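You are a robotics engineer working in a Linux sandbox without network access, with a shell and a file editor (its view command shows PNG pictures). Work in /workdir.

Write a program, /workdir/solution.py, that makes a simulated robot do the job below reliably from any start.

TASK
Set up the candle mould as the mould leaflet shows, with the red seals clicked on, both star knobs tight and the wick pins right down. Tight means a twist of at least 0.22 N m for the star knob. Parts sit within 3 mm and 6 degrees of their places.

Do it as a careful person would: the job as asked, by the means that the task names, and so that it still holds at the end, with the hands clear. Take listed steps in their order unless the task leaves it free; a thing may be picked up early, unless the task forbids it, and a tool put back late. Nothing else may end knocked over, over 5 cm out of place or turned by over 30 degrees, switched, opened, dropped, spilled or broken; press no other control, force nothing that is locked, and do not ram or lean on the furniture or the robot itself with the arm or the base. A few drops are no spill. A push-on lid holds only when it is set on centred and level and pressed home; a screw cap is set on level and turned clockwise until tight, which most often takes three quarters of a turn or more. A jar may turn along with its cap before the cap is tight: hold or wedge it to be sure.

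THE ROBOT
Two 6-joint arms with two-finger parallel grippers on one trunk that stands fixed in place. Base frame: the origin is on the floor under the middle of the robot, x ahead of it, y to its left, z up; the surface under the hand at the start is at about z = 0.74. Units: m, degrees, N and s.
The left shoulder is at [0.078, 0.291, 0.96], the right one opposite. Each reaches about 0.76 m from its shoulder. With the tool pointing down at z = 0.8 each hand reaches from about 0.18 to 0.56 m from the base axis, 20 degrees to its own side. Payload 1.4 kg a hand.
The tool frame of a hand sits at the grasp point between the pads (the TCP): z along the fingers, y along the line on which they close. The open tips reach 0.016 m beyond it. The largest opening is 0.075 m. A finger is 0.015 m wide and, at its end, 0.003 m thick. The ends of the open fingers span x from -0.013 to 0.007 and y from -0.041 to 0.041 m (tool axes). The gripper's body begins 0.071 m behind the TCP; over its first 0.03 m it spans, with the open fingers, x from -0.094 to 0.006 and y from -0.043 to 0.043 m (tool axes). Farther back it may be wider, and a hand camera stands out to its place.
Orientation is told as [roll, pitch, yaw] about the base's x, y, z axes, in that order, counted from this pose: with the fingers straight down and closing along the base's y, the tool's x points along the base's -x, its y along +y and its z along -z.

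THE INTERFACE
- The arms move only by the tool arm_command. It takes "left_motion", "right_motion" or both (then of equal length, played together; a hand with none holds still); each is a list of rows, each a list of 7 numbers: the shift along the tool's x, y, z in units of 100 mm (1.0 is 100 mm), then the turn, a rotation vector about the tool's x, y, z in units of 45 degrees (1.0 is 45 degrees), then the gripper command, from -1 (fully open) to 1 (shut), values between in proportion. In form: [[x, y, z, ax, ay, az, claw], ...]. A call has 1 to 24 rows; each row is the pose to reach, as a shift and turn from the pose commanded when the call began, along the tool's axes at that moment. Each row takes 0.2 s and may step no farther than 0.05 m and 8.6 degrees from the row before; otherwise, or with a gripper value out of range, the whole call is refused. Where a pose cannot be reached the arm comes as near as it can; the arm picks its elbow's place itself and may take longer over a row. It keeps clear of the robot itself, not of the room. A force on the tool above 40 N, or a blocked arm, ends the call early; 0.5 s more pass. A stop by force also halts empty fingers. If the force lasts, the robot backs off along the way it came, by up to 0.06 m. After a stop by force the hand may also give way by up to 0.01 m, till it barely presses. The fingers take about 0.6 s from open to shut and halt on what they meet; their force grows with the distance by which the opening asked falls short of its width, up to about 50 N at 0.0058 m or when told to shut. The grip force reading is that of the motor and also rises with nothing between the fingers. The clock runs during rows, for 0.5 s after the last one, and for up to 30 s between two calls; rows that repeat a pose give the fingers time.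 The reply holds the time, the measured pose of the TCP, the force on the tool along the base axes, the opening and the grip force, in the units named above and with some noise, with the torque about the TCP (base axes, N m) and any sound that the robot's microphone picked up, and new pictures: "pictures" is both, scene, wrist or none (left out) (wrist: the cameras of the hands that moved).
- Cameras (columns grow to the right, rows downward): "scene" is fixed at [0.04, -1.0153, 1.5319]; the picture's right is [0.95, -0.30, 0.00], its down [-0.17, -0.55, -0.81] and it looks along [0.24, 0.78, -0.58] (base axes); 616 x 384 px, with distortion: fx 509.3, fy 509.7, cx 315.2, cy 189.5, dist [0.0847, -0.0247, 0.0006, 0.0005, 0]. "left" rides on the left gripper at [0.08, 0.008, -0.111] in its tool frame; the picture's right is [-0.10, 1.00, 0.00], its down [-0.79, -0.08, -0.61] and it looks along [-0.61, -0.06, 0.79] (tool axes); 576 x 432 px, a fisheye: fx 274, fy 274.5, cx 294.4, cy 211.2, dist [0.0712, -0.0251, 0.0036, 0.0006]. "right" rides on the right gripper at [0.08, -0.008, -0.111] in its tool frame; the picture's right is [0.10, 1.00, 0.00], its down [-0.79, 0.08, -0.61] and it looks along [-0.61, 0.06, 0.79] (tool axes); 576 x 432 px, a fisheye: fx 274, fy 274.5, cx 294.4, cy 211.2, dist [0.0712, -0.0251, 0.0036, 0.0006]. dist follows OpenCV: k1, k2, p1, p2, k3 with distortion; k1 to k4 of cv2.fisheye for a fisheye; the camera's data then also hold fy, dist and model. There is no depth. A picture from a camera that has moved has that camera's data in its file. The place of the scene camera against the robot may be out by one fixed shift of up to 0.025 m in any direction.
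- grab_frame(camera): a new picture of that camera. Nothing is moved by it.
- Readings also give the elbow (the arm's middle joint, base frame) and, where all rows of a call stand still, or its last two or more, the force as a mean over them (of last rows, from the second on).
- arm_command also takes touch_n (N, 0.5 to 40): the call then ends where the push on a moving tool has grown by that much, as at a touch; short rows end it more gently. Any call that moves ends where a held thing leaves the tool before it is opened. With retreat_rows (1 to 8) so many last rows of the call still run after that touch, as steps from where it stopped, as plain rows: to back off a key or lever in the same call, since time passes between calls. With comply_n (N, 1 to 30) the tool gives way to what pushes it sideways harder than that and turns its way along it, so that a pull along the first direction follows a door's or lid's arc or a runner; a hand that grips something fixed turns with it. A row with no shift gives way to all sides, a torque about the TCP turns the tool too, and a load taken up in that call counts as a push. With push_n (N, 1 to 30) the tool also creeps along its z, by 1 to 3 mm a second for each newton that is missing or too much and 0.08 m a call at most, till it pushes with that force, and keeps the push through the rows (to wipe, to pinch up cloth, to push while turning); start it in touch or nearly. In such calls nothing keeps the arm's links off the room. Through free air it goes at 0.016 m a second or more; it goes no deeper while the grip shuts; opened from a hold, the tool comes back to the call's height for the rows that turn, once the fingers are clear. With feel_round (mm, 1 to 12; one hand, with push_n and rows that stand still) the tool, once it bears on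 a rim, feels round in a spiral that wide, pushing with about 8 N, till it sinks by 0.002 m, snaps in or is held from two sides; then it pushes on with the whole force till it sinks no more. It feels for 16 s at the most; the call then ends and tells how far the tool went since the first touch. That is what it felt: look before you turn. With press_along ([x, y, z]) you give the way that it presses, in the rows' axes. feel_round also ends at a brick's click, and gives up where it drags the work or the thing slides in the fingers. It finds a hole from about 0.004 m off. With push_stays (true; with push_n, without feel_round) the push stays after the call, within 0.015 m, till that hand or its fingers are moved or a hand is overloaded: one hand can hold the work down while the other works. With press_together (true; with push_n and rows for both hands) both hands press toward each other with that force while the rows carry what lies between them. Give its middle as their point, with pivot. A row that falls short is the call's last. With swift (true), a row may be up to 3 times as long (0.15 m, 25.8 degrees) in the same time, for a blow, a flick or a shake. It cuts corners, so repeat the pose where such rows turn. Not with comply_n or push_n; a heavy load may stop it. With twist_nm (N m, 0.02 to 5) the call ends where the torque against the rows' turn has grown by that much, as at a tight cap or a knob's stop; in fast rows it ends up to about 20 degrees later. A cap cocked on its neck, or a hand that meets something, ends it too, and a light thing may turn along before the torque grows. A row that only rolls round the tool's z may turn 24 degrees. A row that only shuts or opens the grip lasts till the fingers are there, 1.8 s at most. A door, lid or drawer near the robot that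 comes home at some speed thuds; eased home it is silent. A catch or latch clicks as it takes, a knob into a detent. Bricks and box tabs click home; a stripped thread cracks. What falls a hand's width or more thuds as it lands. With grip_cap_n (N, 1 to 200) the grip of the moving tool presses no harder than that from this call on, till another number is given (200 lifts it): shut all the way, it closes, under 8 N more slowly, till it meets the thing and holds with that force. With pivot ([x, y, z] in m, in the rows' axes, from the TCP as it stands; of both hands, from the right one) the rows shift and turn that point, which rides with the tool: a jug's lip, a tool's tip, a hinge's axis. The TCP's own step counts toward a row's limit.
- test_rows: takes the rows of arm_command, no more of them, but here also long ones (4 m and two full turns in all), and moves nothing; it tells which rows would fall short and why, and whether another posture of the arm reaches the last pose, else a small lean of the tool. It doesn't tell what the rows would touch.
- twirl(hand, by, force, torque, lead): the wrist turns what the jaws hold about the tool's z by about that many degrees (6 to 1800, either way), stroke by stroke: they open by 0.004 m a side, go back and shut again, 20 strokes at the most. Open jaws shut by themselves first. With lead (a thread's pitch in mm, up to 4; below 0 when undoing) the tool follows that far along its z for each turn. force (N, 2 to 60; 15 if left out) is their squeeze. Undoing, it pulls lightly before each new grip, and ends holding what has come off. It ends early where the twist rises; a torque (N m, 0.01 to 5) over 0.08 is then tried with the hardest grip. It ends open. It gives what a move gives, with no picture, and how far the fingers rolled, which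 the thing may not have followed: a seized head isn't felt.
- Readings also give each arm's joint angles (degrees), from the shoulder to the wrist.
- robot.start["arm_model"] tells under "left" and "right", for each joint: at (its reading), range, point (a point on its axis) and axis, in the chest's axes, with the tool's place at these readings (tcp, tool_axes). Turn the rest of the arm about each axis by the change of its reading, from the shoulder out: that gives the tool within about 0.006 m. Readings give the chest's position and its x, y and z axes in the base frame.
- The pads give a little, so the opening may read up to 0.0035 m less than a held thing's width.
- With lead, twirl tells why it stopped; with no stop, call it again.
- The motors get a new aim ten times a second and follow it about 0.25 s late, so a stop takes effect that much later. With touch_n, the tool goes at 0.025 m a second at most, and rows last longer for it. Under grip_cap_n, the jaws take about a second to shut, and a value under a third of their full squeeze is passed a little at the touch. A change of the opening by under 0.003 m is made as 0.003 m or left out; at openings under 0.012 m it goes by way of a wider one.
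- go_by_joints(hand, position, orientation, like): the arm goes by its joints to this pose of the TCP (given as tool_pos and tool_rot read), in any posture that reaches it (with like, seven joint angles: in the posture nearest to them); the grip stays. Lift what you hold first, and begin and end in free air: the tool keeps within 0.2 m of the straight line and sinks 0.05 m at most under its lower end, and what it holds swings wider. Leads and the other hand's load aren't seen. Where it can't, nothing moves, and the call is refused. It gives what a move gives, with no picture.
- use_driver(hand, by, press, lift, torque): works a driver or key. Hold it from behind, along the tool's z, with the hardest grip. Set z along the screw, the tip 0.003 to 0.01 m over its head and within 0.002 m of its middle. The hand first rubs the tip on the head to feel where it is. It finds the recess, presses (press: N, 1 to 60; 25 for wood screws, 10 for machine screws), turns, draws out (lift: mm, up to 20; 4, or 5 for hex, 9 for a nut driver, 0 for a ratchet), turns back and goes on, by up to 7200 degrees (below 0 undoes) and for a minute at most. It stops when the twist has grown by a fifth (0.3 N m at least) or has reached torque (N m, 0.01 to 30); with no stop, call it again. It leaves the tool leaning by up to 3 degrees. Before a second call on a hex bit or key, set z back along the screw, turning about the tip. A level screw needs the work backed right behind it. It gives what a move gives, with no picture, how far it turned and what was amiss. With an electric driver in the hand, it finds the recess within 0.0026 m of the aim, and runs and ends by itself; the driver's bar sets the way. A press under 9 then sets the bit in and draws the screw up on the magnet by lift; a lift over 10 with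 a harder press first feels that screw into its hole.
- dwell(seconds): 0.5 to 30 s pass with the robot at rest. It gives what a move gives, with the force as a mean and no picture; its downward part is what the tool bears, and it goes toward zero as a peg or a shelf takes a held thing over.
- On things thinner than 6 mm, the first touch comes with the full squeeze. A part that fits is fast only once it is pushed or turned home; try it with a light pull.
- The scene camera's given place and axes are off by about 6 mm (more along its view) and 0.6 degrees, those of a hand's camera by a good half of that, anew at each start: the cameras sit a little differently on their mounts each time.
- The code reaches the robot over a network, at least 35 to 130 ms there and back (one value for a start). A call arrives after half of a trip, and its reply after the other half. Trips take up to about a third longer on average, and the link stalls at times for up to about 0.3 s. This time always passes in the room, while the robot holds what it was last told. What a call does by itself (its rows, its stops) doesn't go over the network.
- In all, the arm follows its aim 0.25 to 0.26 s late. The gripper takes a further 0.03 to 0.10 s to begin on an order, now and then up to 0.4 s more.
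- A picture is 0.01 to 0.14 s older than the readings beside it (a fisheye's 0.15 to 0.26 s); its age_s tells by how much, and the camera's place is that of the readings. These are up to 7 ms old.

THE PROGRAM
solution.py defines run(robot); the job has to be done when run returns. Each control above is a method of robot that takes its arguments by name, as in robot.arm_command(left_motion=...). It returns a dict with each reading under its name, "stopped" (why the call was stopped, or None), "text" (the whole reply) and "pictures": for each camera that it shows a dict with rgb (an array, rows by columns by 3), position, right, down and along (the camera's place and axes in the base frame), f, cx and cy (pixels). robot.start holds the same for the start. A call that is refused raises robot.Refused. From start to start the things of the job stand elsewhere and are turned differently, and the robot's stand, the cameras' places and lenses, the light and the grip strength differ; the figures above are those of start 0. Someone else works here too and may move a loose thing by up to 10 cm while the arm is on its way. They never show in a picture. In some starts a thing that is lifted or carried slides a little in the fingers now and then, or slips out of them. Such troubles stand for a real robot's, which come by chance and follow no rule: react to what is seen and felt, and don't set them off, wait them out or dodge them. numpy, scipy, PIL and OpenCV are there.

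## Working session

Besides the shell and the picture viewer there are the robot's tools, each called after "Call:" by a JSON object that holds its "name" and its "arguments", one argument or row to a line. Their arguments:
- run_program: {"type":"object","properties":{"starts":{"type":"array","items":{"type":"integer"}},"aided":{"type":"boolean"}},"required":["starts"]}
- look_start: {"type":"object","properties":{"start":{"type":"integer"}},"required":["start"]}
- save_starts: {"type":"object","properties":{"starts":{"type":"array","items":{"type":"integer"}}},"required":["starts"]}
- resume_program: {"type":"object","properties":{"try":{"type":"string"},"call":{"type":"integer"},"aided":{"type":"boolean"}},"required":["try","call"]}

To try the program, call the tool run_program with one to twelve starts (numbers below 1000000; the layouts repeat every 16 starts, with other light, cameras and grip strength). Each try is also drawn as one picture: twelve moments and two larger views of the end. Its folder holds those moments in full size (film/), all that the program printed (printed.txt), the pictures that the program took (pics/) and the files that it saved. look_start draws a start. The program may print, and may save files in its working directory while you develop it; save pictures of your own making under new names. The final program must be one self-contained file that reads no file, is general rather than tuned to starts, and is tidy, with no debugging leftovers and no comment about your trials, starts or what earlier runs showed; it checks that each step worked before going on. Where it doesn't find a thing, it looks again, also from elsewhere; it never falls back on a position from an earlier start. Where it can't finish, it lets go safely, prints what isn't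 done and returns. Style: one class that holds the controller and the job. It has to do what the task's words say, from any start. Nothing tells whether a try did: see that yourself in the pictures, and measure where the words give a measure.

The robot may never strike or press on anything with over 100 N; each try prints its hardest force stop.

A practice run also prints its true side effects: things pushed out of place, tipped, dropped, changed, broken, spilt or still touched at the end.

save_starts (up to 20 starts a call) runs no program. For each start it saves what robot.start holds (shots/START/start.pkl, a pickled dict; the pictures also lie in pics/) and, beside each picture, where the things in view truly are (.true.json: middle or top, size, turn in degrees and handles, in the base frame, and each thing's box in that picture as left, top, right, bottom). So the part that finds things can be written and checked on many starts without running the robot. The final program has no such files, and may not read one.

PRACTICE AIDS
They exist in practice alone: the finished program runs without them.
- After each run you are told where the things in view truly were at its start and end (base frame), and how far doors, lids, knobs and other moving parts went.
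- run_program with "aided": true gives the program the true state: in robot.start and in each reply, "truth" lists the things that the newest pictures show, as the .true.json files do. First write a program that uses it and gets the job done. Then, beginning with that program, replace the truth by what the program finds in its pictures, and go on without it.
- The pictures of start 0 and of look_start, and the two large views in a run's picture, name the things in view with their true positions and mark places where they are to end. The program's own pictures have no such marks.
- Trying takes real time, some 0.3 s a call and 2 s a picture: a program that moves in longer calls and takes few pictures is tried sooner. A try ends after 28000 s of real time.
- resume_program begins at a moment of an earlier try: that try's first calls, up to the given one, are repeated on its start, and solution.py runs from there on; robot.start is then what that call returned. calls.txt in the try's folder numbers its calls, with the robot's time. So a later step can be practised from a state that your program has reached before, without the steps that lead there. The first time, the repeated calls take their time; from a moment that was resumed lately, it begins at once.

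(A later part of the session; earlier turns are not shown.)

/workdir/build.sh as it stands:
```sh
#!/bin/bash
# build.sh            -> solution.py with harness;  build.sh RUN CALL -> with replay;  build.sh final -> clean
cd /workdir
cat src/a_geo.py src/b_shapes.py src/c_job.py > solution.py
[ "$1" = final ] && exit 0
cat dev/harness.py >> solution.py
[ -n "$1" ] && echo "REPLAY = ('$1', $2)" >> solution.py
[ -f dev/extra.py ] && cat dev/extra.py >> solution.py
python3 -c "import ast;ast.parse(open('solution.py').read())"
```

```bash
cd /workdir && sed -n 1,460p src/c_job.py
```

```text
# ---------------------------------------------------------------- the controller and the job

SAFE_HEIGHT = 0.155
OVERSHOOT = 10 * MM
CLEAR = 2.5 * MM
SQUEEZE, PINCH = 60, 12
RETRIES = 5
PATIENCE = 30
STROKE = 23
# The twist read at a knob includes the wrist's friction, so both lie well above the 0.22 N m asked for.
TWIST_AIM, TWIST_ENOUGH = 0.42, 0.32
DABS = [np.zeros(3)] + [turn(a * DEG * Z) @ (0.7 * DEG * X) for a in (0, 180, 60, 240, 120, 300)]
FEEDS = np.arange(98, 0, -18) * MM
SLIDES = list(product(np.arange(0, 19, 6) * MM, np.arange(-20, 21, 10) * DEG))
TILTS = range(0, 41, 5)
USUAL_TILT = 15 * DEG
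PAD = np.array([-3 * MM, 0, 10 * MM])
# Places to look at, from the base (ahead, toward the arm's own side), and the hand's turn for each.
SURVEY = ((0, 0, 0), (0, -0.03, -70), (0.08, 0.08, -30), (0.02, 0.2, -65), (0.1, 0.27, 0), (-0.04, 0.34, -30),
          (-0.14, 0.22, 10), (-0.14, 0.02, 0), (0, 0.03, 70))
AROUND = [np.array([x, y, 0]) for x in (-0.13, 0, 0.12) for y in (-0.3, -0.18, -0.06, 0.06, 0.18, 0.3)]
SPOTS = sorted(product(np.arange(-3, 4) * 0.05, np.arange(-7, 8) * 0.05), key=np.linalg.norm)
ORDER = (SEAL, TUBE, PLATE, KNOB, BAR, PIN)
MOVABLE = [shape.name for shape in ORDER if shape is not PIN]


def grasp(shape, tilt):
    """The tool's pose on a part: the pads on its axis, across its width, the tips at the shape's `low`."""
    axes = pointing(90 * DEG if shape.long else 0, tilt)
    height = shape.low + (TIP - PAD[2]) * np.cos(tilt) + (0.0055 - PAD[0]) * np.sin(tilt)
    return pose(height * Z - axes @ PAD, axes)


def core(part):
    return apply(part.pose, part.shape.core)


def toppled(part):
    return slant(part.pose) > 20 * DEG


def on_table(part):
    return apply(part.pose, part.shape.corners)[:, 2].min() < part.shape.rest + 8 * MM


def settled(part):
    """The part's pose at the pitch at which it rests, unless it leans; on the table if it is near it."""
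    shape, T = part.shape, part.pose
    change, across = min(shape.pitches - slant(T), key=abs), np.cross(Z, T[:3, 2]) + 1e-9 * X
    if abs(change) < 12 * DEG or not toppled(part):
        T = turned(T, change * across / np.linalg.norm(across), core(part))
    height = apply(T, shape.corners)[:, 2].min() - (0 if toppled(part) else shape.rest)
    return shifted(T, -height * Z) if on_table(part) else T


def displacement(part, start):
    """The shift and level turn that have taken the part from the pose `start` to where it is."""
    now, column = settled(part), 1 if part.shape.long else 2
    a, b = (complex(*T[:2, column]) for T in (start, now))
    yaw = np.angle(b / a) if abs(a) > 0.3 else 0
    return flat(*apply(now, part.shape.core), yaw) @ pose(-apply(start, part.shape.core))


def gripping(spot, roll, shape, held):
    """The tool's pose at a part that stands at the spot; a hand that is rolled stays higher."""
    return shifted(spot @ pose(axes=turn(roll * Y)), opening(shape) / 2 * abs(roll) * Z) @ inverse(held)


def astride(point, pad, axes, width):
    """The tool's pose with its point `pad` at the point, or just above it; None if the table is in the way."""
    T, corners = pose(point - axes @ pad, axes), hand_corners(width)
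    lift = max(0, (0.8 * MM + 0.07 * np.abs(corners[:, 0]) - apply(T, corners)[:, 2]).max())
    return shifted(T, lift * Z) if lift < 4.5 * MM else None


def upright_tilt(held):
    """The tilt of the hand at which the part that it holds is upright."""
    return np.arctan2(-held[0, 2], -held[2, 2])


def reach_down(part, T):
    """How far the fingertips of a hand at T lie below the part's top."""
    return apply(part.pose, part.shape.corners)[:, 2].max() - apply(T, finger_solids(0)[0].corners)[:, 2].min()


def opening(shape, narrow=False):
    return min(shape.width + (8 if narrow else 18) * MM, OPEN)


def best_fit(fits):
    return max(fits, key=lambda found: found.score * (found.seen > 20))


def matches(found, shape, least):
    """Whether a fit is good enough. A long part that is shifted along itself still matches half of its edges."""
    return found.score > (0.68 if shape.long else least)


def distance(a, b):
    """The level distance between two points."""
    return np.linalg.norm((a - b)[..., :2], axis=-1)


class CandleMould:
    """Drives the two arms and builds the mould. A step that goes wrong raises RuntimeError."""

    def __init__(self, robot):
        self.robot, self.now = robot, robot.start
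        self.parts = [Record(shape=BASE, pose=np.eye(4), loose=False)]
        self.clutter, self.tight, self.empty_spots = np.zeros((0, 3)), [], []
        self.oriented, self.doubt, self.clicked = False, None, False
        self.arms = {}
        for hand in SIDE:
            mount = inverse(self.reading(hand)) @ make_view(self.now["pictures"][hand], hand, OPEN).read
            self.arms[hand] = Record(aim=self.reading(hand), width=OPEN, mount=mount, eye=mount, errors=np.zeros(18),
                                     sights=[], local=np.eye(4), parked=False,
                                     load=None, gripped=None, held=None, tip=None)

    # ------------------------------------------------------------ where the hands are

    def reading(self, hand):
        turn_read = Rotation.from_euler("xyz", self.now[hand + "_tool_rot"], degrees=True)
        return pose(self.now[hand + "_tool_pos"], turn_read.as_matrix() @ DOWN)

    def tool(self, hand, read=None):
        arm = self.arms[hand]
        return arm.local @ hand_pose(hand, arm.errors, joints(hand, self.reading(hand) if read is None else read))

    def angles(self, hand, T):
        arm = self.arms[hand]
        return hand_angles(hand, arm.errors, inverse(arm.local) @ T)

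    def ease(self, hand, T):
        return slack(hand, self.angles(hand, T))

    def shoulder(self, hand):
        return apply(twist(self.arms[hand].errors[:6]) @ inverse(ROUGH_MOULD), arm_root(hand))

    # ------------------------------------------------------------ moving

    def command(self, hand, aims, **options):
        """One call with a row for each of the poses, which are as the robot reads them."""
        arm = self.arms[hand]
        claw = float(np.clip(1 - 2 * arm.width / OPEN, -1, 1))
        steps = [untwist(inverse(arm.aim) @ T) for T in aims]
        rows = [[*(step[:3] / 0.1).tolist(), *(step[3:] / (45 * DEG)).tolist(), claw] for step in steps]
        try:
            self.now = self.robot.arm_command(**{hand + "_motion": rows}, **options)
        except self.robot.Refused as refusal:
            raise RuntimeError(f"a move was refused: {refusal}") from refusal
        arm.aim, arm.parked, self.clicked = aims[-1], False, self.clicked or bool(self.now.get("heard"))
        if self.now["stopped"] or "push_n" in options or self.lag(hand) > 12 * MM:
            arm.aim = self.reading(hand)
        return not self.now["stopped"]

    def lag(self, hand):
        return np.linalg.norm((self.reading(hand) - self.arms[hand].aim)[:3, 3])

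    def move(self, hand, path, step=35 * MM, **options):
        """Follow the poses; False if the robot stopped on the way."""
        aims = [self.arms[hand].aim]
        for T in path:
            start, end = aims[-1], forward(hand, self.angles(hand, T))
            change = untwist(inverse(start) @ end)
            count = int(max(np.linalg.norm(change[:3]) / step, np.linalg.norm(change[3:]) / (8 * DEG))) + 1
            aims += [blend(start, end, (i + 1) / count) for i in range(count)]
        return all(self.command(hand, aims[i:i + 24], **options) for i in range(1, len(aims), 24))

    def go(self, hand, *path, **options):
        if not self.move(hand, path, **options):
            raise RuntimeError(f"the {hand} arm was stopped: {self.now['stopped']}")

    def catch_up(self, hand):
        """In free air, take most of the joints' lag as lasting, so that the next move makes up for it."""
        arm = self.arms[hand]
        arm.aim = blend(arm.aim, self.reading(hand), 0.6 if self.lag(hand) < 4 * MM else 1)

    def grip(self, hand, width, **options):
        arm = self.arms[hand]
        arm.width = width
        self.command(hand, [arm.aim] * 2, **options)
        return self.now[hand + "_gripper_width"]

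    def press(self, hand, force, rows, **options):
        """Press straight down with the force."""
        along = (self.tool(hand)[:3, :3].T @ -Z).tolist()
        self.command(hand, [self.arms[hand].aim] * rows, push_n=force, press_along=along, **options)

    # ------------------------------------------------------------ planning

    def obstacles(self, without=None):
        carried = [arm.load for arm in self.arms.values()] + [without]
        return np.vstack([self.clutter] + [apply(part.pose, part.shape.points) for part in self.parts
                                           if not any(part is other for other in carried)])

    def bulk(self, width, shape=None, held=None):
        """The solids of a hand and of what it holds, each with its pose on the tool."""
        return [(hand_solids(width) + CAMERA_BODY, np.eye(4))] + ([(shape.solids, held)] if shape else [])

    def lowest(self, T, bulk):
        return min(apply(T @ place, body.corners)[:, 2].min() for solids, place in bulk for body in solids)

    def room(self, T, bulk, points):
        """The distance from the hand to the points that stand higher than its lowest corner."""
        points = points[(points[:, 2] > self.lowest(T, bulk) - MM) & (np.abs(points - T[:3, 3]).max(1) < 0.22)]
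        return min(clearance(apply(inverse(T @ place), points), solids) for solids, place in bulk)

    def leaned(self, hand, T, bulk=None, about=None):
        """T leaned outward as far as the arm needs to reach it, and lifted clear if a bulk is given."""
        about = T[:3, 3] if about is None else about
        axis = np.cross(about - self.shoulder(hand), Z)
        for lean in np.arange(0, 61, 3) * DEG:
            P = turned(T, lean * axis / np.linalg.norm(axis), about)
            if bulk:
                P = shifted(P, max(0, SAFE_HEIGHT - self.lowest(P, bulk)) * Z)
            if self.ease(hand, P) > min(lean, 3 * DEG):
                return P
        return None

    def ascent(self, hand, T, bulk):
        """The way straight up from T to the height at which the hand travels."""
        climb = SAFE_HEIGHT - self.lowest(T, bulk)
        path = [self.leaned(hand, shifted(T, up * Z)) for up in np.arange(0.03, climb - 0.01, 0.03)]
        return path + [self.leaned(hand, T, bulk)]

    def travel(self, hand, goal):
        """Go up, across and down to the goal, clear of all that is known."""
        arm = self.arms[hand]
        arm.local = np.eye(4)
        self.catch_up(hand)
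        bulk = self.bulk(self.now[hand + "_gripper_width"], arm.load and arm.load.shape, arm.held)
        up, down = ([T for T in self.ascent(hand, end, bulk) if T is not None] or [end] for end in (self.tool(hand), goal))
        start, end = self.angles(hand, up[-1]), self.angles(hand, down[-1])
        count = int(np.abs(end - start).max() / (7 * DEG)) + 1
        across, points = [], self.obstacles()
        for share in np.arange(1, count) / count:
            T = hand_pose(hand, arm.errors, start + share * (end - start))
            choices = (self.leaned(hand, shifted(T, lift * Z), bulk) for lift in np.arange(0, 0.13, 0.02))
            across.append(next((P for P in choices if P is not None and self.room(P, bulk, points) > 15 * MM), T))
        self.go(hand, *up, *across, *down[::-1], goal)

    def make_way(self, hand):
        """Park the other hand at its own side."""
        other = next(name for name in SIDE if name != hand)
        if not self.arms[other].parked:
            self.park(other)

    def park(self, hand):
        outward = SIDE[hand] * 50 * DEG
        rest = pose(arm_root(hand) + turn(outward * Z) @ (0.22, 0, 0.06), pointing(outward, 15 * DEG))
        self.travel(hand, hand_pose(hand, self.arms[hand].errors, joints(hand, rest)))
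        self.arms[hand].parked = True

    def strain(self, hand, poses, width):
        """How awkward the tool poses are for the arm; inf if one is out of reach."""
        angles = [self.angles(hand, T) for T in poses]
        ease = min(slack(hand, q, width) for q in angles) / DEG
        return max(0, 15 - ease) ** 2 / 10 + 4 * max(0, 6 - ease) + 2 * abs(angles[0][5]) if ease > 0 else np.inf

    def elbow_room(self, hand, T, shape, points, narrow):
        """The least room that the hand has at T and on its way up, open or shut."""
        bulk = self.bulk(opening(shape, narrow)) + [(finger_solids(round(shape.width / MM) - 4), np.eye(4))]
        path, points = [T, *self.ascent(hand, T, bulk)], points[np.abs(points - T[:3, 3])[:, :2].max(1) < 0.25]
        return -np.inf if any(P is None for P in path) else min(self.room(P, bulk, points) for P in path)

    def crowding(self, hand, T, shape, points):
        """How tight it is for the hand at T; inf if it would touch something, even when barely open."""
        room, needed = self.elbow_room(hand, T, shape, points, False), -1.5 * MM if self.arms[hand].load else CLEAR
        cost = max(0, 16 - room / MM) ** 2 / 5 + 15 * (clearance(apply(inverse(T), points), LINE_OF_SIGHT) < 0)
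        if room > needed:
            return cost
        return cost + 40 if room > -6 * MM and self.elbow_room(hand, T, shape, points, True) > needed else np.inf

    def span(self, hand, T, part):
        """How far to open the fingers round the part, with the tool at T."""
        return opening(part.shape, self.elbow_room(hand, T, part.shape, self.obstacles(without=part), False) < CLEAR)

    def cheapest(self, part, options, lift):
        """The option that costs least, once the strain and the crowding at its tool poses are added."""
        points, best = self.obstacles(without=part), Record(cost=np.inf)
        for option in options:
            poses = [shifted(T, up * Z) for T in option.tools for up in (0, lift)]
            option.cost += self.strain(option.hand, poses, opening(part.shape))
        for option in sorted(options, key=lambda option: option.cost):
            if option.cost < best.cost:
                option.cost += sum(self.crowding(option.hand, T, part.shape, points) for T in option.tools)
                best = option if option.cost < best.cost else best
        return best

    def best_turn(self, hand, part, place, held, seating):
        """Of the part's like turns at the place, the one that suits the hand best.

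        To reach a long part on the table, the hand may also be rolled about the part's length.
        """
        shape = part.shape
        spots = [place @ flat(0, 0, 0, yaw * DEG) for yaw in range(0, 360, 180 if shape.long else 15)]
        rolls = [a * DEG for a in range(-12, 13, 4) if abs(a) * shape.width < 0.25] if shape.long and not seating else [0]
        options = [Record(cost=3 * abs(roll) / DEG, hand=hand, part=part, pose=spot, roll=roll,
                          tools=[gripping(spot, roll, shape, held)]) for spot, roll in product(spots, rolls)]
        return self.cheapest(part, options, shape.gap + OVERSHOOT if seating else shape.rise)

    def ways(self, part, place, seating=False):
        """For each hand and tilt of the grasp, the best turn of the part at the place."""
        return {(hand, tilt): self.best_turn(hand, part, place, inverse(grasp(part.shape, tilt * DEG)), seating)
                for hand in SIDE for tilt in TILTS}

    def link(self, part, start, goal, end):
        """The best hand and grasp that serve both where the part is and at the goal."""
        cost, key = min((start[key].cost + end[key].cost + key[1], key) for key in start)
        return Record(cost=cost, part=part, pick=start[key], goal=goal)

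    def plan(self, shape, goals):
        """Which loose part goes next to which goal, and how, so that the rest suit each other too."""
        parts = [part for part in self.known(shape) if part.loose and not toppled(part)]
        starts = [self.ways(part, settled(part)) for part in parts]
        ends = [self.ways(parts[0], goal, seating=True) for goal in goals]
        choices = [[self.link(part, start, goals[i], ends[i]) for part, start, i in zip(parts, starts, order)]
                   for order in permutations(range(len(goals)))]
        best = min(choices, key=lambda plans: sum(min(plan.cost, 1000) for plan in plans))
        return min(best, key=lambda plan: plan.cost)

    def free_places(self, part, yaws):
        """Where the part can be set down on the table, standing or lying; the nearest to the mould first."""
        shape, points = part.shape, self.obstacles(without=part)[:, :2]
        extent = np.max([np.abs(apply(lying(shape, pitch), shape.corners)[:, :2]).max(0) for pitch in shape.pitches], axis=0)
        places = [flat(*spot, 0, yaw * DEG) for spot, yaw in product(SPOTS, yaws)]
        return [T for T in places if (np.abs((points - T[:2, 3]) @ T[:2, :2]) > extent + 20 * MM).any(1).all()]

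    def detour(self, part, goal):
        """A plan to a free place from which the part can be brought to the goal, if there is one."""
        start, end = self.ways(part, settled(part)), self.ways(part, goal, seating=True)
        if min(way.cost for way in start.values()) == np.inf:
            return None
        for place in self.free_places(part, range(0, 180, 45 if part.shape.long else 180))[:40]:
            between = self.ways(part, place, seating=True)
            plan = self.link(part, start, place, between)
            if plan.cost + self.link(part, between, goal, end).cost < np.inf:
                return plan
        return None

    def pick_fallen(self, part):
        """The best grasp across a fallen part; the nearer it is to the usual one, the less is left to turn."""
        shape, start, options = part.shape, settled(part), []
        level = turn(np.arctan2(start[1, 2], start[0, 2]) * Z) @ turn(slant(start) * Y)
        ends, alongs = ((0, np.pi), (0, -22 * MM, 22 * MM)) if shape is TUBE else ([0], [0])
        for end, along, back in product(ends, alongs, (0, 3.5 * MM)):
            T = turned(start, end * level[:, 1], apply(start, shape.core))
            for spin, tilt in product(range(0, 360, 15), range(-160, 161, 4)):
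                axes = level @ turn(end * Y) @ pointing(spin * DEG, tilt * DEG)
                tool = astride(apply(T, shape.core + along * Z), PAD + back * Z, axes, opening(shape))
                cost = 2 * abs(tilt - USUAL_TILT / 2 / DEG) + 50 * abs(axes[2, 1]) + (abs(along) + 5 * back) / MM
                options += [Record(cost=cost, hand=hand, part=part, pose=T, roll=0, tools=[tool])
                            for hand in SIDE if tool is not None]
        return self.cheapest(part, options, shape.rise)

    def landing(self, hand, pitches):
        """Where to set the held part down, at the lowest of the pitches that the hand's tilt allows.

        The hand also needs room there for the next grasp.
        """
        part, held = self.arms[hand].load, self.arms[hand].held
        shape, options, places = part.shape, [], self.free_places(part, range(0, 360, 30))
        costs = [30 * np.linalg.norm(T[:2, 3]) + 25 * (distance(T[:3, 3], core(part)) < 0.15) for T in places]
        upright = upright_tilt(held)
        for pitch, way, share in product(pitches, (1, -1), (0, 0.5, 1, -0.5, -1)):
            off = share * shape.fallen.leeway if shape.fallen and (pitch or shape is not PIN) else 0
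            tilts = [upright - way * (pitch + off), -way * 31 * DEG if pitch else USUAL_TILT]
            point, pad = apply(lying(shape, pitch), shape.core), apply(held, shape.core)
            tools = [astride(point, pad, pointing(90 * DEG if shape.long else 0, tilt), 0) for tilt in tilts]
            if all(T is not None for T in tools) and (off or not share) and (pitch or way > 0):
                options += [Record(cost=(3 * pitch + 2 * abs(off)) / DEG + cost, hand=hand, pitch=pitch,
                                   tools=[place @ T for T in tools]) for place, cost in zip(places, costs)]
        return self.cheapest(part, options, 20 * MM)

    # ------------------------------------------------------------ looking

    def look(self, hand):
        """A picture from the hand's camera, once the hand is at rest."""
        arm = self.arms[hand]
        for _ in range(4):
            before = self.reading(hand)
            self.command(hand, [arm.aim], pictures="wrist")
            if np.linalg.norm((self.reading(hand) - before)[:3, 3]) < 0.7 * MM:
                break
        view = make_view(self.now["pictures"][hand], hand, self.now[hand + "_gripper_width"])
        view.angles = joints(hand, self.reading(hand))
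        return self.place_view(view)

    def place_view(self, view):
        arm = self.arms[view.hand]
        view.tool = arm.local @ hand_pose(view.hand, arm.errors, view.angles)
        view.camera = view.tool @ arm.eye
        view.held = [(arm.load.shape.solids, view.tool @ arm.held, 1.5 * MM)] if arm.load else []
        return view

    def blockers(self, without):
        carried = [arm.load for arm in self.arms.values()] + [without]
        return [(part.shape.solids, part.pose, 0.7 * MM) for part in self.parts
                if not any(part is other for other in carried)]

    def learn(self, view, found):
        """Take a sight of the base into the arm's calibration."""
        arm = self.arms[view.hand]
        play = JOINT_PLAY * np.r_[np.cross(self.shoulder(view.hand), Z), Z]
        weights = np.linalg.cholesky(np.linalg.inv(found.covariance + np.diag(ARM_SCATTER ** 2) + np.outer(play, play))).T
        arm.sights.append(Record(angles=view.angles, camera=inverse(found.pose) @ view.camera, weights=weights))
        arm.errors = calibrate(view.hand, arm.errors, arm.eye, arm.sights)

    def take_bearing(self, view):
        """Correct the hand's pose, for the work at this spot, by the uppermost long part of the mould."""
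        arm = self.arms[view.hand]
        arm.local = np.eye(4)
        guide = max((part for part in self.parts if part.shape.long and not part.loose), key=lambda part: part.pose[2, 3])
        narrow, wide = (fit([self.place_view(view)], guide.shape, guide.pose, sigma, None, reaches, self.blockers(guide))
                        for sigma, reaches in ((spread(1.5, 1, 0.25, 0.3), NEAR), (spread(3, 1.5, 0.3, 1), FAR)))
        found = wide if wide.score > narrow.score + 0.03 else narrow
        if found.score < 0.35 and found.seen > 120:
            self.oriented = False
            raise RuntimeError("the mould is not where it was")
        if found.score > 0.5 and found.seen > 60:
            camera = guide.pose @ inverse(found.pose) @ view.camera
            if guide.shape is BASE:
                self.learn(view, found)
            arm.local = camera @ inverse(self.place_view(view).camera)
        self.place_view(view)

    def viewpoint(self, hand, target, swing, height=0.21):
        """A tool pose that shows the target; the hand is turned by swing from the arm's own direction."""
        toward = target - self.shoulder(hand)
        yaw = np.arctan2(toward[1], toward[0]) + swing
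        T = pose(target + turn(yaw * Z) @ (-0.02, 0, height), pointing(yaw))
        return self.leaned(hand, T, self.bulk(OPEN), about=target)

    def tour(self, hand):
        """Pictures of the arm's side of the table; those that show the base also calibrate the arm."""
        arm, views, mould = self.arms[hand], [], assembly(self.parts)
        arm.sights = []
        self.make_way(hand)
        self.grip(hand, OPEN)
        for x, y, swing in SURVEY:
            T = self.viewpoint(hand, np.array([x, SIDE[hand] * y, 0]), SIDE[hand] * swing * DEG)
            if T is None:
                continue
            self.travel(hand, T)
            views.append(self.look(hand))
            places = search(views[-1:], BASE.face, (-0.2, 0.2, -0.3, 0.3), 1) if len(arm.sights) < 3 else []
            found = best_fit(fit(views[-1:], mould, guess, spread(12, 12, 3, 3), None, FAR) for guess in places + [np.eye(4)])
            if found.score > 0.55 and found.seen > 150:
                self.learn(views[-1], found)
        if len(arm.sights) < 4:
            raise RuntimeError(f"the {hand} hand does not see the mould base")
        arm.eye = find_fingertips(views, arm.mount)
        arm.errors = calibrate(hand, arm.errors, arm.eye, arm.sights)
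        return [self.place_view(view) for view in views]

    def measure(self, views, shape, guess, sigma, part=None, reaches=NEAR):
        """Fit a shape to the views that are nearest to the guess."""
        about = pose(apply(guess, shape.core))
```

```bash
cd /workdir && sed -n 460,920p src/c_job.py
```

```text
        about = pose(apply(guess, shape.core))
        views = sorted(views, key=lambda view: np.linalg.norm((view.camera - about)[:3, 3]))[:6]
        spins = (-20, 0, 20) if shape is KNOB and abs(guess[2, 2]) > 0.9 else (0,)
        return best_fit(fit(views, shape, guess @ flat(0, 0, 0, spin * DEG), sigma, about, reaches, self.blockers(part))
                        for spin in spins)

    def known(self, shape):
        return [part for part in self.parts if part.shape is shape]

    def missing(self, shape):
        return (1 if shape is STAND else len(shape.places)) - len(self.known(shape))

    def vacant(self, shape):
        seated = [part.pose for part in self.known(shape) if not part.loose]
        return [place for place in shape.places if all(abs(T[1, 3] - place[1, 3]) > 20 * MM for T in seated)]

    def find(self, views, shape, area):
        """Add the missing parts of a shape to those known, as far as the views show them."""
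        if shape is PIN:
            guesses = [stand.pose @ flat(0, y * MM, PIN.rest) for stand in self.known(STAND) for y in (-23.5, 23.5)]
        else:
            guesses = search(views, shape.face, area, 4)
        if shape is next((other for other in ORDER if self.vacant(other)), None):
            guesses += self.vacant(shape)
        fits = [self.measure(views, shape, guess, spread(4, 2, 0.3, 8)) for guess in guesses]
        if self.doubt and self.doubt.shape is shape:
            fits.append(self.measure(views, shape, self.doubt.pose, spread(4, 4, 5, 8), None, WIDE))
        if shape.fallen and self.oriented:
            taken = np.vstack([self.clutter, *map(core, self.known(shape))])
            spots = [spot for spot in search(views, shape.fallen.face, area, 16)
                     if distance(taken, spot[:3, 3]).min(initial=1) > 10 * MM]
            fits += [self.measure(views, shape, guess, spread(5, 5, 4, 10), None, WIDE)
                     for spot in spots[:4] for guess in fallen_poses(shape, spot)]
        for found in sorted(fits, key=lambda found: (0.5 - found.score) * found.seen):
            new = Record(shape=shape, pose=found.pose, loose=True)
            apart = all(np.linalg.norm(core(part) - core(new)) > (28 if part.shape is shape is SEAL else 18) * MM
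                        for part in self.parts if part.loose or part.shape is shape)
            refuted = sum(np.linalg.norm(spot - core(new)) < 12 * MM for spot in self.empty_spots)
            if self.missing(shape) and apart and found.score > 0.5 + 0.07 * refuted and found.seen > 40:
                self.parts.append(new)

    def follow(self, views, part):
        """Measure a loose part anew; False if the views show that it is not where it was."""
        sigma = spread(3, 1 if on_table(part) else 2, 0.3 if on_table(part) and not toppled(part) else 3, 4)
        found = self.measure(views, part.shape, settled(part), sigma, part, WIDE)
        if found.seen > 20 and matches(found, part.shape, 0.45):
            part.pose = found.pose
        return found.seen <= 20 or matches(found, part.shape, 0.45)

    def review(self, views, spot):
        """Forget the part in doubt and the loose parts near the spot that have left their places; find the missing."""
        gone = [part for part in self.parts if part.loose and (
            part is self.doubt or distance(core(part), spot) < 0.15 and not self.follow(views, part))]
        self.parts = [part for part in self.parts if not any(part is other for other in gone)]
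        for shape in (STAND, *ORDER):
            if self.missing(shape):
                self.find(views, shape, WORK_AREA + spot[1] * np.array([0, 0, 1, 1]))

    def survey(self):
        """Calibrate both arms against the mould where it stands, and find the loose parts."""
        self.parts = [part for part in self.parts if not part.loose]
        views = self.tour("right") + self.tour("left")
        self.review(views, np.zeros(3))
        self.clutter, self.oriented, self.doubt = find_clutter(views, self.parts), True, None

    def seek(self, shape, spot):
        """Look from several sides at the spot, then at others, till all parts of the shape are known.

        A part that turns up far from where the hand looks stays in doubt, for a closer look.
        """
        known = self.known(shape)
        for target in [spot * (1, 1, 0), *sorted(AROUND, key=lambda other: np.linalg.norm(other - spot))]:
            hand = min(SIDE, key=lambda hand: np.linalg.norm(target - self.shoulder(hand)))
            self.make_way(hand)
            self.grip(hand, OPEN)
            views = []
            for T in [self.viewpoint(hand, target, swing * DEG) for swing in (-55, 0, 55)]:
                if T is not None:
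                    self.travel(hand, T)
                    views.append(self.look(hand))
            if views:
                self.review(views, target)
            if not self.missing(shape):
                new = [part for part in self.known(shape) if not any(part is other for other in known)]
                self.doubt = next((part for part in new if distance(core(part), target) > 0.07), None)
                return
        raise LookupError(f"a {shape.name} is not to be found")

    # ------------------------------------------------------------ taking and bringing

    def holds(self, hand):
        squeezed = self.now[hand + "_gripper_width"] > 2 * MM and self.now[hand + "_finger_force"] > 5
        return squeezed and self.arms[hand].load is not None

    def fit_load(self, view):
        """Fit the held part where it was gripped; if that fits badly, also where it may have slid to."""
        arm, others = self.arms[view.hand], self.blockers(None)
        shape = squashed(SEAL, view.width) if arm.load.shape is SEAL else arm.load.shape
        pads, gripped = view.tool @ pose(PAD), view.tool @ arm.gripped
        sigma = np.array([1.5 * MM, 0.6 * MM, 1.5 * MM, 0.7 * DEG, 2 * DEG, 1 * DEG])
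        found = best_fit(fit([view], shape, gripped, sigma, pads, reaches, others, view.tool @ arm.held)
                         for reaches in (WIDE, NEAR))
        if matches(found, shape, 0.6):
            return found
        guesses = [shifted(turned(gripped, swing * pads[:3, 1], pads[:3, 3]), -drop * Z) for drop, swing in SLIDES]
        slid = best_fit(fit([view], shape, guess, 2 * sigma, pads, WIDE, others) for guess in guesses)
        if slid.score < max(0.55, found.score + 0.2):
            return found
        arm.gripped, arm.tip = inverse(view.tool) @ slid.pose, None
        return slid

    def measure_load(self, view, tip_shows=False):
        """Measure how the part sits in the fingers, unless something hides it."""
        arm = self.arms[view.hand]
        shape, view.held = arm.load.shape, []
        found = self.fit_load(view)
        if not self.holds(view.hand) or found.seen > 20 and not matches(found, shape, 0.33):
            raise RuntimeError(f"the {shape.name} does not show in the fingers")
        if tip_shows:
            arm.tip = find_pin_tip(view, found.pose)
        if found.seen > 20:
            arm.held = inverse(view.tool) @ (found.pose if arm.tip is None else pin_toward(view, found.pose, arm.tip))
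        self.place_view(view)

    def take(self, pick):
        """Pick the part up as planned."""
        hand, arm, part, shape = pick.hand, self.arms[pick.hand], pick.part, pick.part.shape
        self.doubt, part.pose = part, pick.pose
        self.make_way(hand)
        self.travel(hand, self.ascent(hand, shifted(pick.tools[0], 30 * MM * Z), self.bulk(opening(shape)))[-1])
        self.grip(hand, self.span(hand, pick.tools[0], part))
        for _ in range(2):
            if not self.follow([self.look(hand)], part):
                self.empty_spots.append(core(part))
                raise RuntimeError(f"the {shape.name} is not where it was")
            T = displacement(part, pick.pose) @ pick.tools[0]
            if self.ease(hand, T) < -1 * DEG:
                raise RuntimeError(f"the {shape.name} is out of this grasp's reach")
            self.catch_up(hand)
            self.go(hand, *self.descent(hand, shifted(T, (reach_down(part, T) + 12 * MM) * Z)), step=20 * MM)
        self.go(hand, shifted(T, 4 * MM * Z), step=5 * MM, touch_n=12)
        self.catch_up(hand)
        self.go(hand, T, step=2 * MM)
        if not 0.7 * shape.width < self.grip(hand, 0, grip_cap_n=SQUEEZE) < shape.width + 3 * MM:
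            raise RuntimeError(f"the fingers missed the {shape.name}")
        arm.load, arm.tip = part, None
        arm.gripped = arm.held = inverse(self.tool(hand)) @ settled(part) @ pose(axes=turn(pick.roll * Y))
        self.go(hand, shifted(T, (shape.rise if on_table(part) or toppled(part) else shape.gap) * Z), step=6 * MM)
        if not toppled(part):
            self.measure_load(self.look(hand))

    def descent(self, hand, T):
        """The way straight down to T from the hand's height."""
        arm = self.arms[hand]
        path = self.ascent(hand, T, self.bulk(arm.width))[::-1]
        return [P for P in path if P is not None and P[2, 3] < self.tool(hand)[2, 3] - 10 * MM] + [T]

    def bring(self, hand, goal):
        """Press the held part into its goal, anew if it catches; gives the goal as the part is turned."""
        arm, shape = self.arms[hand], self.arms[hand].load.shape
        best = self.best_turn(hand, arm.load, goal, arm.held, True)
        if best.cost == np.inf:
            raise RuntimeError(f"the {shape.name} sits too far askew in the fingers")
        goal = best.pose
        near, high = (shifted(goal, (shape.gap + more) * Z) for more in (0, OVERSHOOT))
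        first = self.tip_spot(hand, high) if shape is PIN else high
        self.travel(hand, first @ inverse(arm.held))
        for _ in range(3 * RETRIES if shape is PIN or shape is SEAL else RETRIES):
            self.line_up(hand, first, 3 * MM if shape is PIN else np.inf, shape is PIN)
            self.steer(hand, near)
            self.line_up(hand, near, 0.7 * MM)
            if self.thread(hand, goal) if shape is PIN else self.seat(hand, goal):
                return goal
            self.go(hand, high @ inverse(arm.held), first @ inverse(arm.held), step=5 * MM)
        raise RuntimeError(f"the {shape.name} does not go into its place")

    def tip_spot(self, hand, high):
        """A place beside `high` where the held pin's tip shows against the bar's plain top, clear of the hole."""
        arm = self.arms[hand]
        toward = (high @ inverse(arm.held) @ arm.eye - high)[:3, 3]
        return shifted(high, 14 * MM * (toward / toward[2] - Z) + np.copysign(10 * MM, toward[1]) * Y)

    def seat(self, hand, goal):
        """Lower the held part and press it home; False if it catches on the way, or if a seal doesn't click."""
        shape, self.clicked = self.arms[hand].load.shape, False
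        if not self.lower(hand, goal, shape.proud):
            return False
        self.press(hand, shape.push, 12 if shape is SEAL else 6)
        return self.clicked or shape is not SEAL

    def thread(self, hand, goal):
        """Feed the pin through the bar in stages that make up for the arm's drift, dab its tip round the hole
        in its seal till it sinks in, and press it home; False if it is not right down."""
        for height in FEEDS:
            if not self.lower(hand, shifted(goal, height * Z), 5 * MM):
                return False
            self.catch_up(hand)
        for swing in DABS:
            place = turned(goal, swing, apply(goal, PIN.low * Z))
            self.steer(hand, shifted(place, 7 * MM * Z))
            if self.lower(hand, place, PIN.proud):
                break
        self.press(hand, PIN.push, 6)
        return (self.load_pose(hand) - goal)[2, 3] < 0.5 * MM

    def steer(self, hand, place):
        self.catch_up(hand)
        self.go(hand, place @ inverse(self.arms[hand].held), step=3 * MM)

    def line_up(self, hand, place, within, tip_shows=False):
        """Look and correct till the held part is at the place."""
        arm = self.arms[hand]
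        for attempt in range(5):
            if attempt:
                self.steer(hand, place)
            view = self.look(hand)
            self.take_bearing(view)
            self.measure_load(view, tip_shows)
            miss = untwist(inverse(place) @ view.tool @ arm.held)
            if np.linalg.norm(miss[3:5]) > 12 * DEG:
                raise RuntimeError(f"the {arm.load.shape.name} has turned in the fingers")
            if max(np.linalg.norm(miss[:2]), abs(miss[2]) / 4, np.abs(miss[3:]).max() * 0.07) < within:
                return

    def load_pose(self, hand):
        return self.tool(hand) @ self.arms[hand].held

    def lower(self, hand, place, within):
        """Lower the held part till it meets something, just below the place at most; True if it ends within
        that height of the place. Friction can pass for a touch, so it is tried twice."""
        for _ in range(2):
            self.move(hand, [shifted(place, -2 * MM * Z) @ inverse(self.arms[hand].held)], step=3 * MM, touch_n=5)
            if (self.load_pose(hand) - place)[2, 3] < within:
                return True
        return False

    def release(self, hand):
        """Let go without pressing, and rise till the fingers are clear of the part."""
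        arm = self.arms[hand]
        for _ in range(6):
            force = self.now[hand + "_wrist_force"][2]
            if force > 8:
                self.command(hand, [shifted(arm.aim, (force - 4) / 2 * MM * Z)])
        part = arm.load
        part.pose, arm.load = self.load_pose(hand), None
        self.grip(hand, self.span(hand, self.tool(hand), part))
        T = self.tool(hand)
        self.go(hand, shifted(T, (reach_down(part, T) + 16 * MM) * Z), step=10 * MM)
        arm.aim = self.reading(hand)
        return part

    def touch_down(self, hand, T):
        """Lower the held part onto the table, toward the tool pose T; a pin is left free to turn in the fingers."""
        arm = self.arms[hand]
        depth = self.lowest(T, self.bulk(0, arm.load.shape, arm.held))
        self.travel(hand, shifted(T, (20 * MM - depth) * Z))
        if arm.load.shape is PIN:
            self.grip(hand, 0, grip_cap_n=PINCH)
        self.catch_up(hand)
        for _ in range(2):
            self.move(hand, [shifted(T, -3 * MM * Z)], step=3 * MM, touch_n=4)

    def put_down(self, hand, best=None):
        """Set the held part down: as planned, else at a free place, else where it was taken from."""
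        arm = self.arms[hand]
        if best is None or best.cost == np.inf:
            best = self.landing(hand, PIN.pitches[1:] if arm.load.shape is PIN else arm.load.shape.pitches)
        self.touch_down(hand, best.tools[0] if best.cost < np.inf else arm.load.pose @ inverse(arm.held))
        self.release(hand)

    def swivel(self, hand, start, end):
        """Stand the held pin on its tip, and turn the hand about the pin's head from one tool pose to the other."""
        arm = self.arms[hand]
        self.touch_down(hand, start)
        pin, T = self.load_pose(hand), self.tool(hand)
        self.go(hand, shifted(end, (T - start)[:3, 3]), push_n=3, press_along=(T[:3, :3].T @ -Z).tolist())
        self.grip(hand, 0, grip_cap_n=SQUEEZE)
        T = self.tool(hand)
        arm.gripped = arm.held = inverse(T) @ shifted(pin, apply(T @ arm.held - pin, PIN.core))
        self.go(hand, shifted(T, 25 * MM * Z), step=6 * MM)
        self.measure_load(self.look(hand))

    def check(self, hand, part, goal):
        """See that the part sits at its goal; a second look is from a little higher."""
        limits = np.array([2.5, 2.5, 1.3 if part.shape is PIN else 3]) * MM
        for _ in range(2):
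            view = self.look(hand)
            self.take_bearing(view)
            found = self.measure([view], part.shape, goal, spread(0.6, 3, 2, 2), part, WIDE[1:])
            miss = np.abs(apply(found.pose - goal, part.shape.core))
            shows = matches(found, part.shape, 0.4 if part.shape is KNOB else 0.62)
            if shows and (miss < limits).all() and slant(found.pose) < 4.5 * DEG:
                part.pose, part.loose = goal, False
                return
            higher = self.leaned(hand, shifted(view.tool, 20 * MM * Z))
            if higher is not None:
                self.move(hand, [higher])
        if part.loose:
            part.pose = found.pose
        raise RuntimeError(f"the {part.shape.name} does not sit right")

    # ------------------------------------------------------------ the star knobs

    def sweep(self, hand, tilt, knob):
        """The longest run of tool poses, clockwise round the post, through which the hand can turn the knob."""
        bulk, points = self.bulk(opening(KNOB)), self.obstacles(without=knob)
        poses = [knob.pose @ flat(0, 0, 4 * MM, -yaw) @ grasp(KNOB, tilt) for yaw in np.arange(0, 360, 7.5) * DEG]
        free = [self.ease(hand, T) > 4 * DEG and self.room(T, bulk, points) > 3 * MM for T in poses]
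        runs = [[T for _, T in run] for ok, run in groupby(zip(free * 2, poses * 2), key=lambda pair: pair[0]) if ok]
        longest = max(runs, key=len, default=[])
        return longest[max(0, len(longest) - STROKE) // 2:][:STROKE]

    def fit_knob(self, knob):
        """Screw the knob down stroke by stroke, with the hand and grasp that give the longest strokes."""
        goal = knob.pose = flat(*knob.pose[:2, 3], KNOB_DOWN)
        sweeps = {(other, tilt): self.sweep(other, tilt * DEG, knob) for other in SIDE for tilt in TILTS}
        hand, tilt = max(sweeps, key=lambda key: len(sweeps[key]) - key[1] / 4 - 2 * self.arms[key[0]].parked)
        arc, above = sweeps[hand, tilt], 30 * MM * Z
        if len(arc) < 5:
            raise RuntimeError("no hand has room to turn the star knob")
        self.make_way(hand)
        self.travel(hand, shifted(arc[0], above))
        self.grip(hand, opening(KNOB))
        self.take_bearing(self.look(hand))
        self.catch_up(hand)
        self.go(hand, arc[0], step=5 * MM)
        down = tight = False
        for _ in range(STROKE * 20 // len(arc)):
            if self.grip(hand, 0, grip_cap_n=SQUEEZE if down else 35) < KNOB.width - 10 * MM:
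                raise RuntimeError("the fingers missed the star knob")
            if down:
                tight = self.tighten(hand, arc)
            down = not down and not self.move(hand, arc[1:], twist_nm=0.2)
            self.grip(hand, opening(KNOB))
            if tight:
                break
            at = np.argmin([np.linalg.norm(T - self.tool(hand)) for T in arc])
            self.go(hand, *arc[at::-1])
        self.go(hand, shifted(self.tool(hand), above), step=10 * MM)
        if not tight:
            raise RuntimeError("the star knob does not come tight")
        self.check(hand, knob, goal)
        self.tight.append(knob)

    def tighten(self, hand, arc):
        """Turn on in small steps while the twist is read; True if the knob has borne enough."""
        torques, borne = [0.0], 0.0
        for T in [blend(A, B, share) for A, B in zip(arc[:8], arc[1:]) for share in (0.5, 1)]:
            self.go(hand, T, T)
            torques.append(self.now[hand + "_ft_torque"][2])
            borne = max(borne, min(torques[-2:]))
            if borne > TWIST_AIM:
                break
        return borne > TWIST_ENOUGH

    # ------------------------------------------------------------ the job

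    def fit_part(self, hand, goal):
        goal = self.bring(hand, goal)
        self.check(hand, self.release(hand), goal)
        self.doubt = None

    def install(self, shape):
        """Put one part of this kind in its place, or to where it can be grasped better."""
        plan = self.plan(shape, self.vacant(shape))
        if plan.cost < np.inf:
            self.take(plan.pick)
            self.fit_part(plan.pick.hand, plan.goal)
        elif step := self.detour(plan.part, plan.goal):
            hand = step.pick.hand
            self.take(step.pick)
            best = self.best_turn(hand, step.part, step.goal, self.arms[hand].held, True)
            self.put_down(hand, best if shape is not PIN else None)
        else:
            self.make_room(plan.part)

    def turn_over(self, part):
        """Set a fallen part down nearer to upright. A pin can't stand, so it is righted in the fingers and fitted."""
        pick = self.pick_fallen(part)
        if pick.cost == np.inf:
            return self.make_room(part)
        self.take(pick)
        if part.shape is PIN and (best := self.landing(pick.hand, [0])).cost < np.inf:
            self.swivel(pick.hand, *best.tools)
            return self.fit_part(pick.hand, self.vacant(PIN)[0])
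        return self.put_down(pick.hand)

    def make_room(self, part):
        """Move the nearest loose part away from one that no hand can get at."""
        others = [other for other in self.parts if other.loose and other is not part and other.shape.name in MOVABLE]
        gaps = [distance(apply(other.pose, other.shape.points), core(part)).min() for other in others]
        for other in [others[i] for i in np.argsort(gaps) if gaps[i] < 0.1]:
            picks = [self.pick_fallen(other)] if toppled(other) else self.ways(other, settled(other)).values()
            pick = min(picks, key=lambda pick: pick.cost)
            if pick.cost < np.inf:
                self.take(pick)
                return self.put_down(pick.hand)
        raise LookupError(f"no hand can get at the {part.shape.name}")

    def free_hands(self):
        """Set down what a hand still holds, and open the fingers."""
        for hand, arm in self.arms.items():
            if self.holds(hand):
                self.put_down(hand)
            elif arm.load:
                arm.load.pose, arm.load = flat(*self.tool(hand)[:2, 3]), None
            if arm.width == 0:
                self.grip(hand, min(self.now[hand + "_gripper_width"] + 16 * MM, OPEN))

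    def advance(self):
        """Take the next step that the state of the job calls for."""
        shape = next((shape for shape in ORDER if self.vacant(shape)), None)
        loose = [part for part in self.known(shape) if part.loose]
        if not self.oriented:
            self.survey()
        elif self.doubt:
            self.seek(self.doubt.shape, core(self.doubt))
        elif not self.vacant(KNOB) and len(self.tight) < len(POSTS):
            self.fit_knob(self.known(KNOB)[len(self.tight)])
        elif self.missing(shape):
            self.seek(shape, np.zeros(3))
        elif all(map(toppled, loose)):
            self.turn_over(loose[0])
        else:
            self.install(shape)

    def undone(self):
        counts = [(len(self.vacant(shape)), f"{shape.name} to fit") for shape in ORDER]
        counts.append((len(POSTS) - len(self.tight), "star knob to tighten"))
        return ", ".join(f"{count} x {what}" for count, what in counts if count)

    def withdraw(self):
        """Let go of everything, and take both hands out of the way."""
        self.free_hands()
        for hand, arm in self.arms.items():
            if not arm.parked:
                self.park(hand)

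    def run(self):
        states = []
        while self.undone() and states.count(self.undone()) < PATIENCE:
            states.append(self.undone())
            try:
                self.free_hands()
                self.advance()
            except RuntimeError as trouble:
                print(f"Trying again: {trouble}.")
            except LookupError as trouble:
                print(f"Giving up: {trouble}.")
                break
        for _ in range(RETRIES):
            try:
                self.withdraw()
                break
            except RuntimeError as trouble:
                print(f"While withdrawing: {trouble}.")
        print(f"Not done: {self.undone()}." if self.undone() else "The candle mould is set up.")


def run(robot):
    CandleMould(robot).run()
```

```bash
cd /workdir && cat dev/harness.py
```

```text
# ================= dev harness (never part of the final file)
import pickle as _pk, os as _os, traceback as _tb, time as _time
REPLAY = None
_LOG, _TXT, _FITS, _JOB = [], [], [], []
def _say(*a): _TXT.append(' '.join(str(x) for x in a))
def _f(a, k=1, n=1): return '[' + ' '.join(f'{x*k:.{n}f}' for x in np.ravel(a)) + ']'
def _six(T): u = untwist(T); return _f(u[:3], 1e3) + _f(u[3:], 1 / DEG)
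def _load(folder):
    L = _pk.load(open(folder + '/log.pkl', 'rb'))
    for n, k, o in L:
        for c, p in (o.get('pictures') or {}).items():
            if 'png' in p: p['rgb'] = cv2.imdecode(p['png'], 1)
    return L
_STATES = {}
def _shapes(): return {s.name: s for s in (BASE, SEAL, TUBE, PLATE, KNOB, BAR, PIN, STAND)}
class _P(_pk.Pickler):
    def persistent_id(s, o): return o.name if isinstance(o, Record) and hasattr(o, 'edges') else None
class _U(_pk.Unpickler):
    def persistent_load(s, n): return _shapes()[n]
import io as _io
def _snap(j):
    b = _io.BytesIO(); _P(b).dump({k: v for k, v in vars(j).items() if k not in ('robot', 'now')}); _STATES[len(_LOG) - 1] = b.getvalue(); _say('   SNAP', len(_LOG) - 1)
def _restore(j, folder, n): j.empty_spots = []; vars(j).update(_U(_io.BytesIO(_pk.load(open(f'/workdir/runs/{folder}/states.pkl', 'rb'))[n])).load())
class _Done(BaseException): pass
class _Robot:
    def __init__(s, robot, old=()):
        s.r, s.old, s.base = robot, list(old), np.zeros(3); s.Refused = getattr(robot, 'Refused', Exception)
        s.start = s.old[0][2] if s.old else robot.start; s.keep('start', {}, s.start)
    def keep(s, name, k, o):
        o2 = dict(o); o2['pictures'] = {}
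        for c, p in (o.get('pictures') or {}).items():
            p['n'] = len(_LOG); q = {a: b for a, b in p.items() if a != 'rgb'}
            if s.r is not None and 'png' not in q: q['png'] = cv2.imencode('.png', p['rgb'], [cv2.IMWRITE_PNG_COMPRESSION, 1])[1]
            o2['pictures'][c] = q
        _LOG.append((name, k, o2))
    def __getattr__(s, name):
        def call(**k):
            i = len(_LOG)
            if i < len(s.old):
                o = s.old[i][2]
                if s.old[i][0] != name: _say('DIVERGED', i, name, s.old[i][0]); raise _Done()
            elif s.r is None: raise _Done()
            else: o = getattr(s.r, name)(**k)
            s.keep(name, k, o)
            h = k.get('hand') or ('left' if 'left_motion' in k else 'right')
            if h + '_tool_pos' in o and _JOB:
                j = _JOB[0]; keep = j.now; j.now = o; T = j.tool(h); a = j.arms[h]; j.now = keep
                extra = [l for l in o['text'].split('\n') if l and not l.startswith(('left_', 'right_', 'chest', 'clock', 'left joints allow', 'right joints allow'))]
                opts = {a: (np.round(b, 2).tolist() if not isinstance(b, str) else b) for a, b in k.items() if 'motion' not in a and a not in ('hand', 'pictures')}
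                ry = Rotation.from_matrix(T[:3, :3] @ DOWN).as_euler('ZYX')
                _say(f"#{i} {o['clock']:.0f}s {h[0]} {name[:5]}{len(k.get(h + '_motion', []))}{'P' if o.get('pictures') else ''}", opts or '', _f(T[:3, 3], 1e3), _f(ry, 1 / DEG, 0),
                     ('load' + _six(T @ a.held)) if a.load else '', 'F', _f(o[h + '_wrist_force'], 1, 0), _f(o[h + '_ft_torque'], 1, 2), f"w{o[h + '_gripper_width'] * 1e3:.1f} {o[h + '_finger_force']:.0f}N", o['stopped'] or '', ' | '.join(extra)[:300])
                if o.get('truth'):
                    for t in o['truth']:
                        if t['name'] == 'mould base': s.base = np.array([*t['centre'][:2], .74])
                    for t in o['truth']:
                        if a.load and a.load.shape.name in t['name'] and np.linalg.norm(np.array(t['centre']) - s.base - T[:3, 3]) < .1:
                            _say('      true', t['name'], _f(np.array(t['centre']) - s.base, 1e3, 0), t['yaw'], t['tilt'], 'foot', round(t['foot_top_z'][0] * 1e3 - 740))
            return o
        return call
_mv, _fit, _run = make_view, fit, run
def make_view(picture, hand, width):
    v = _mv(picture, hand, width); v.n = picture.get('n'); v.rgb = picture['rgb']; return v
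def fit(views, shape, guess, sigma, about=None, reaches=(5, 3, 2, 1.5), others=(), start=None):
    r = _fit(views, shape, guess, sigma, about, reaches, others, start)
    _FITS.append(Record(views=[Record(**vars(v)) for v in views], shape=shape, r=r, others=others, guess=guess)) if _KEEP else None
    d = r.pose[:3, 3] - guess[:3, 3]
    _say(f'   fit{len(_FITS) - 1 if _KEEP else ""} {shape.name} v{[v.n for v in views]} s{r.score:.2f}/{r.seen} b{r.blur:.1f}', _six(r.pose), 'd', _f(d, 1e3), _f(untwist(r.pose @ inverse(guess))[3:], 1 / DEG))
    return r
_KEEP = _TRUTH = False
def _wrap(name):
    f = getattr(CandleMould, name)
    def g(s, *a, **k):
        if name == '__init__': _JOB[:] = []
        else: _say('>>', name, *[x.shape.name if hasattr(x, 'loose') else x.name if hasattr(x, 'name') else x for x in a if isinstance(x, str) or hasattr(x, 'loose') or hasattr(x, 'edges')])
        if name in ('plan', 'bring', 'line_up', 'seek', 'turn_over', 'swivel') or name.startswith('fit_'): _snap(s)
        if name == '__init__' and REPLAY:
            s.robot, s.now, s.oriented, s.doubt, s.clicked = a[0], a[0].start, True, None, False; _JOB.append(s)
            _restore(s, *REPLAY); return globals().get('RESUMED', lambda s: None)(s)
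        try: r = f(s, *a, **k)
        except (RuntimeError, LookupError) as e: _say('!!', name, e); raise
        if name == '__init__': _JOB.append(s)
        if name == 'line_up': _say('   lined', _six(s.load_pose(a[0])))
        if name == 'plan': _say('   plan', f'cost {r.cost:.0f}', *((r.pick.hand, 'tilt', 180 - round(slant(r.pick.tools[0]) / DEG)) if r.pick.cost < np.inf else ()), 'from', _f(r.part.pose[:2, 3], 1e3, 0), 'to', _f(r.goal[:2, 3], 1e3, 0))
        if name in ('pick_fallen', 'landing'): _say('   plan', name, f'cost {r.cost:.0f}', *((r.hand, round(getattr(r, 'pitch', 0) / DEG), *[_f(T[:3, 3], 1e3, 0) + _f(Rotation.from_matrix(T[:3, :3] @ DOWN).as_euler('ZYX'), 1 / DEG, 0) for T in r.tools]) if r.cost < np.inf else ()))
        if name == 'seek':
            for p in s.known(a[0]): _say('   plan found', p.loose, _f(core(p), 1e3, 0), f'slant {slant(p.pose) / DEG:.0f} az {np.arctan2(p.pose[1, 2], p.pose[0, 2]) / DEG:.0f}')
        if name == 'survey':
            for p in s.parts: _say('   part', p.shape.name, _six(p.pose))
            for h, a in s.arms.items(): _say('   arm', h, len(a.sights), _f(a.errors[6:12], 1 / DEG), _f(a.errors[12:15], 1e3), _six(a.eye @ inverse(a.mount)))
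        return r
    setattr(CandleMould, name, g)
for _n in list(vars(CandleMould)):
    if _n in ('__init__', 'survey', 'plan', 'take', 'bring', 'release', 'seek', 'install', 'line_up', 'put_down', 'detour', 'review', 'thread', 'turn_over', 'swivel', 'pick_fallen', 'landing', 'make_room') or _n.startswith(('fit_', 'tighten', 'recover', 'relay', 'check')): _wrap(_n)
def run(robot):
    t = _time.process_time()
    try:
        if REPLAY:
            _LOG.extend([('old', {}, {})] * REPLAY[1]); _say('RESUME', REPLAY)
        _run(_Robot(robot))
    except _Done: pass
    except Exception: print(_tb.format_exc()[-300:]); _say(_tb.format_exc())
    finally:
        _say('cpu', _time.process_time() - t)
        _pk.dump(_LOG, open('log.pkl', 'wb')); _pk.dump(_STATES, open('states.pkl', 'wb')); open('log.txt', 'w').write('\n'.join(_TXT) + '\n')
```

```bash
cd /workdir && ls dev/extra.py 2>/dev/null; ./build.sh && tail -3 solution.py
```

```text
    finally:
        _say('cpu', _time.process_time() - t)
        _pk.dump(_LOG, open('log.pkl', 'wb')); _pk.dump(_STATES, open('states.pkl', 'wb')); open('log.txt', 'w').write('\n'.join(_TXT) + '\n')
```

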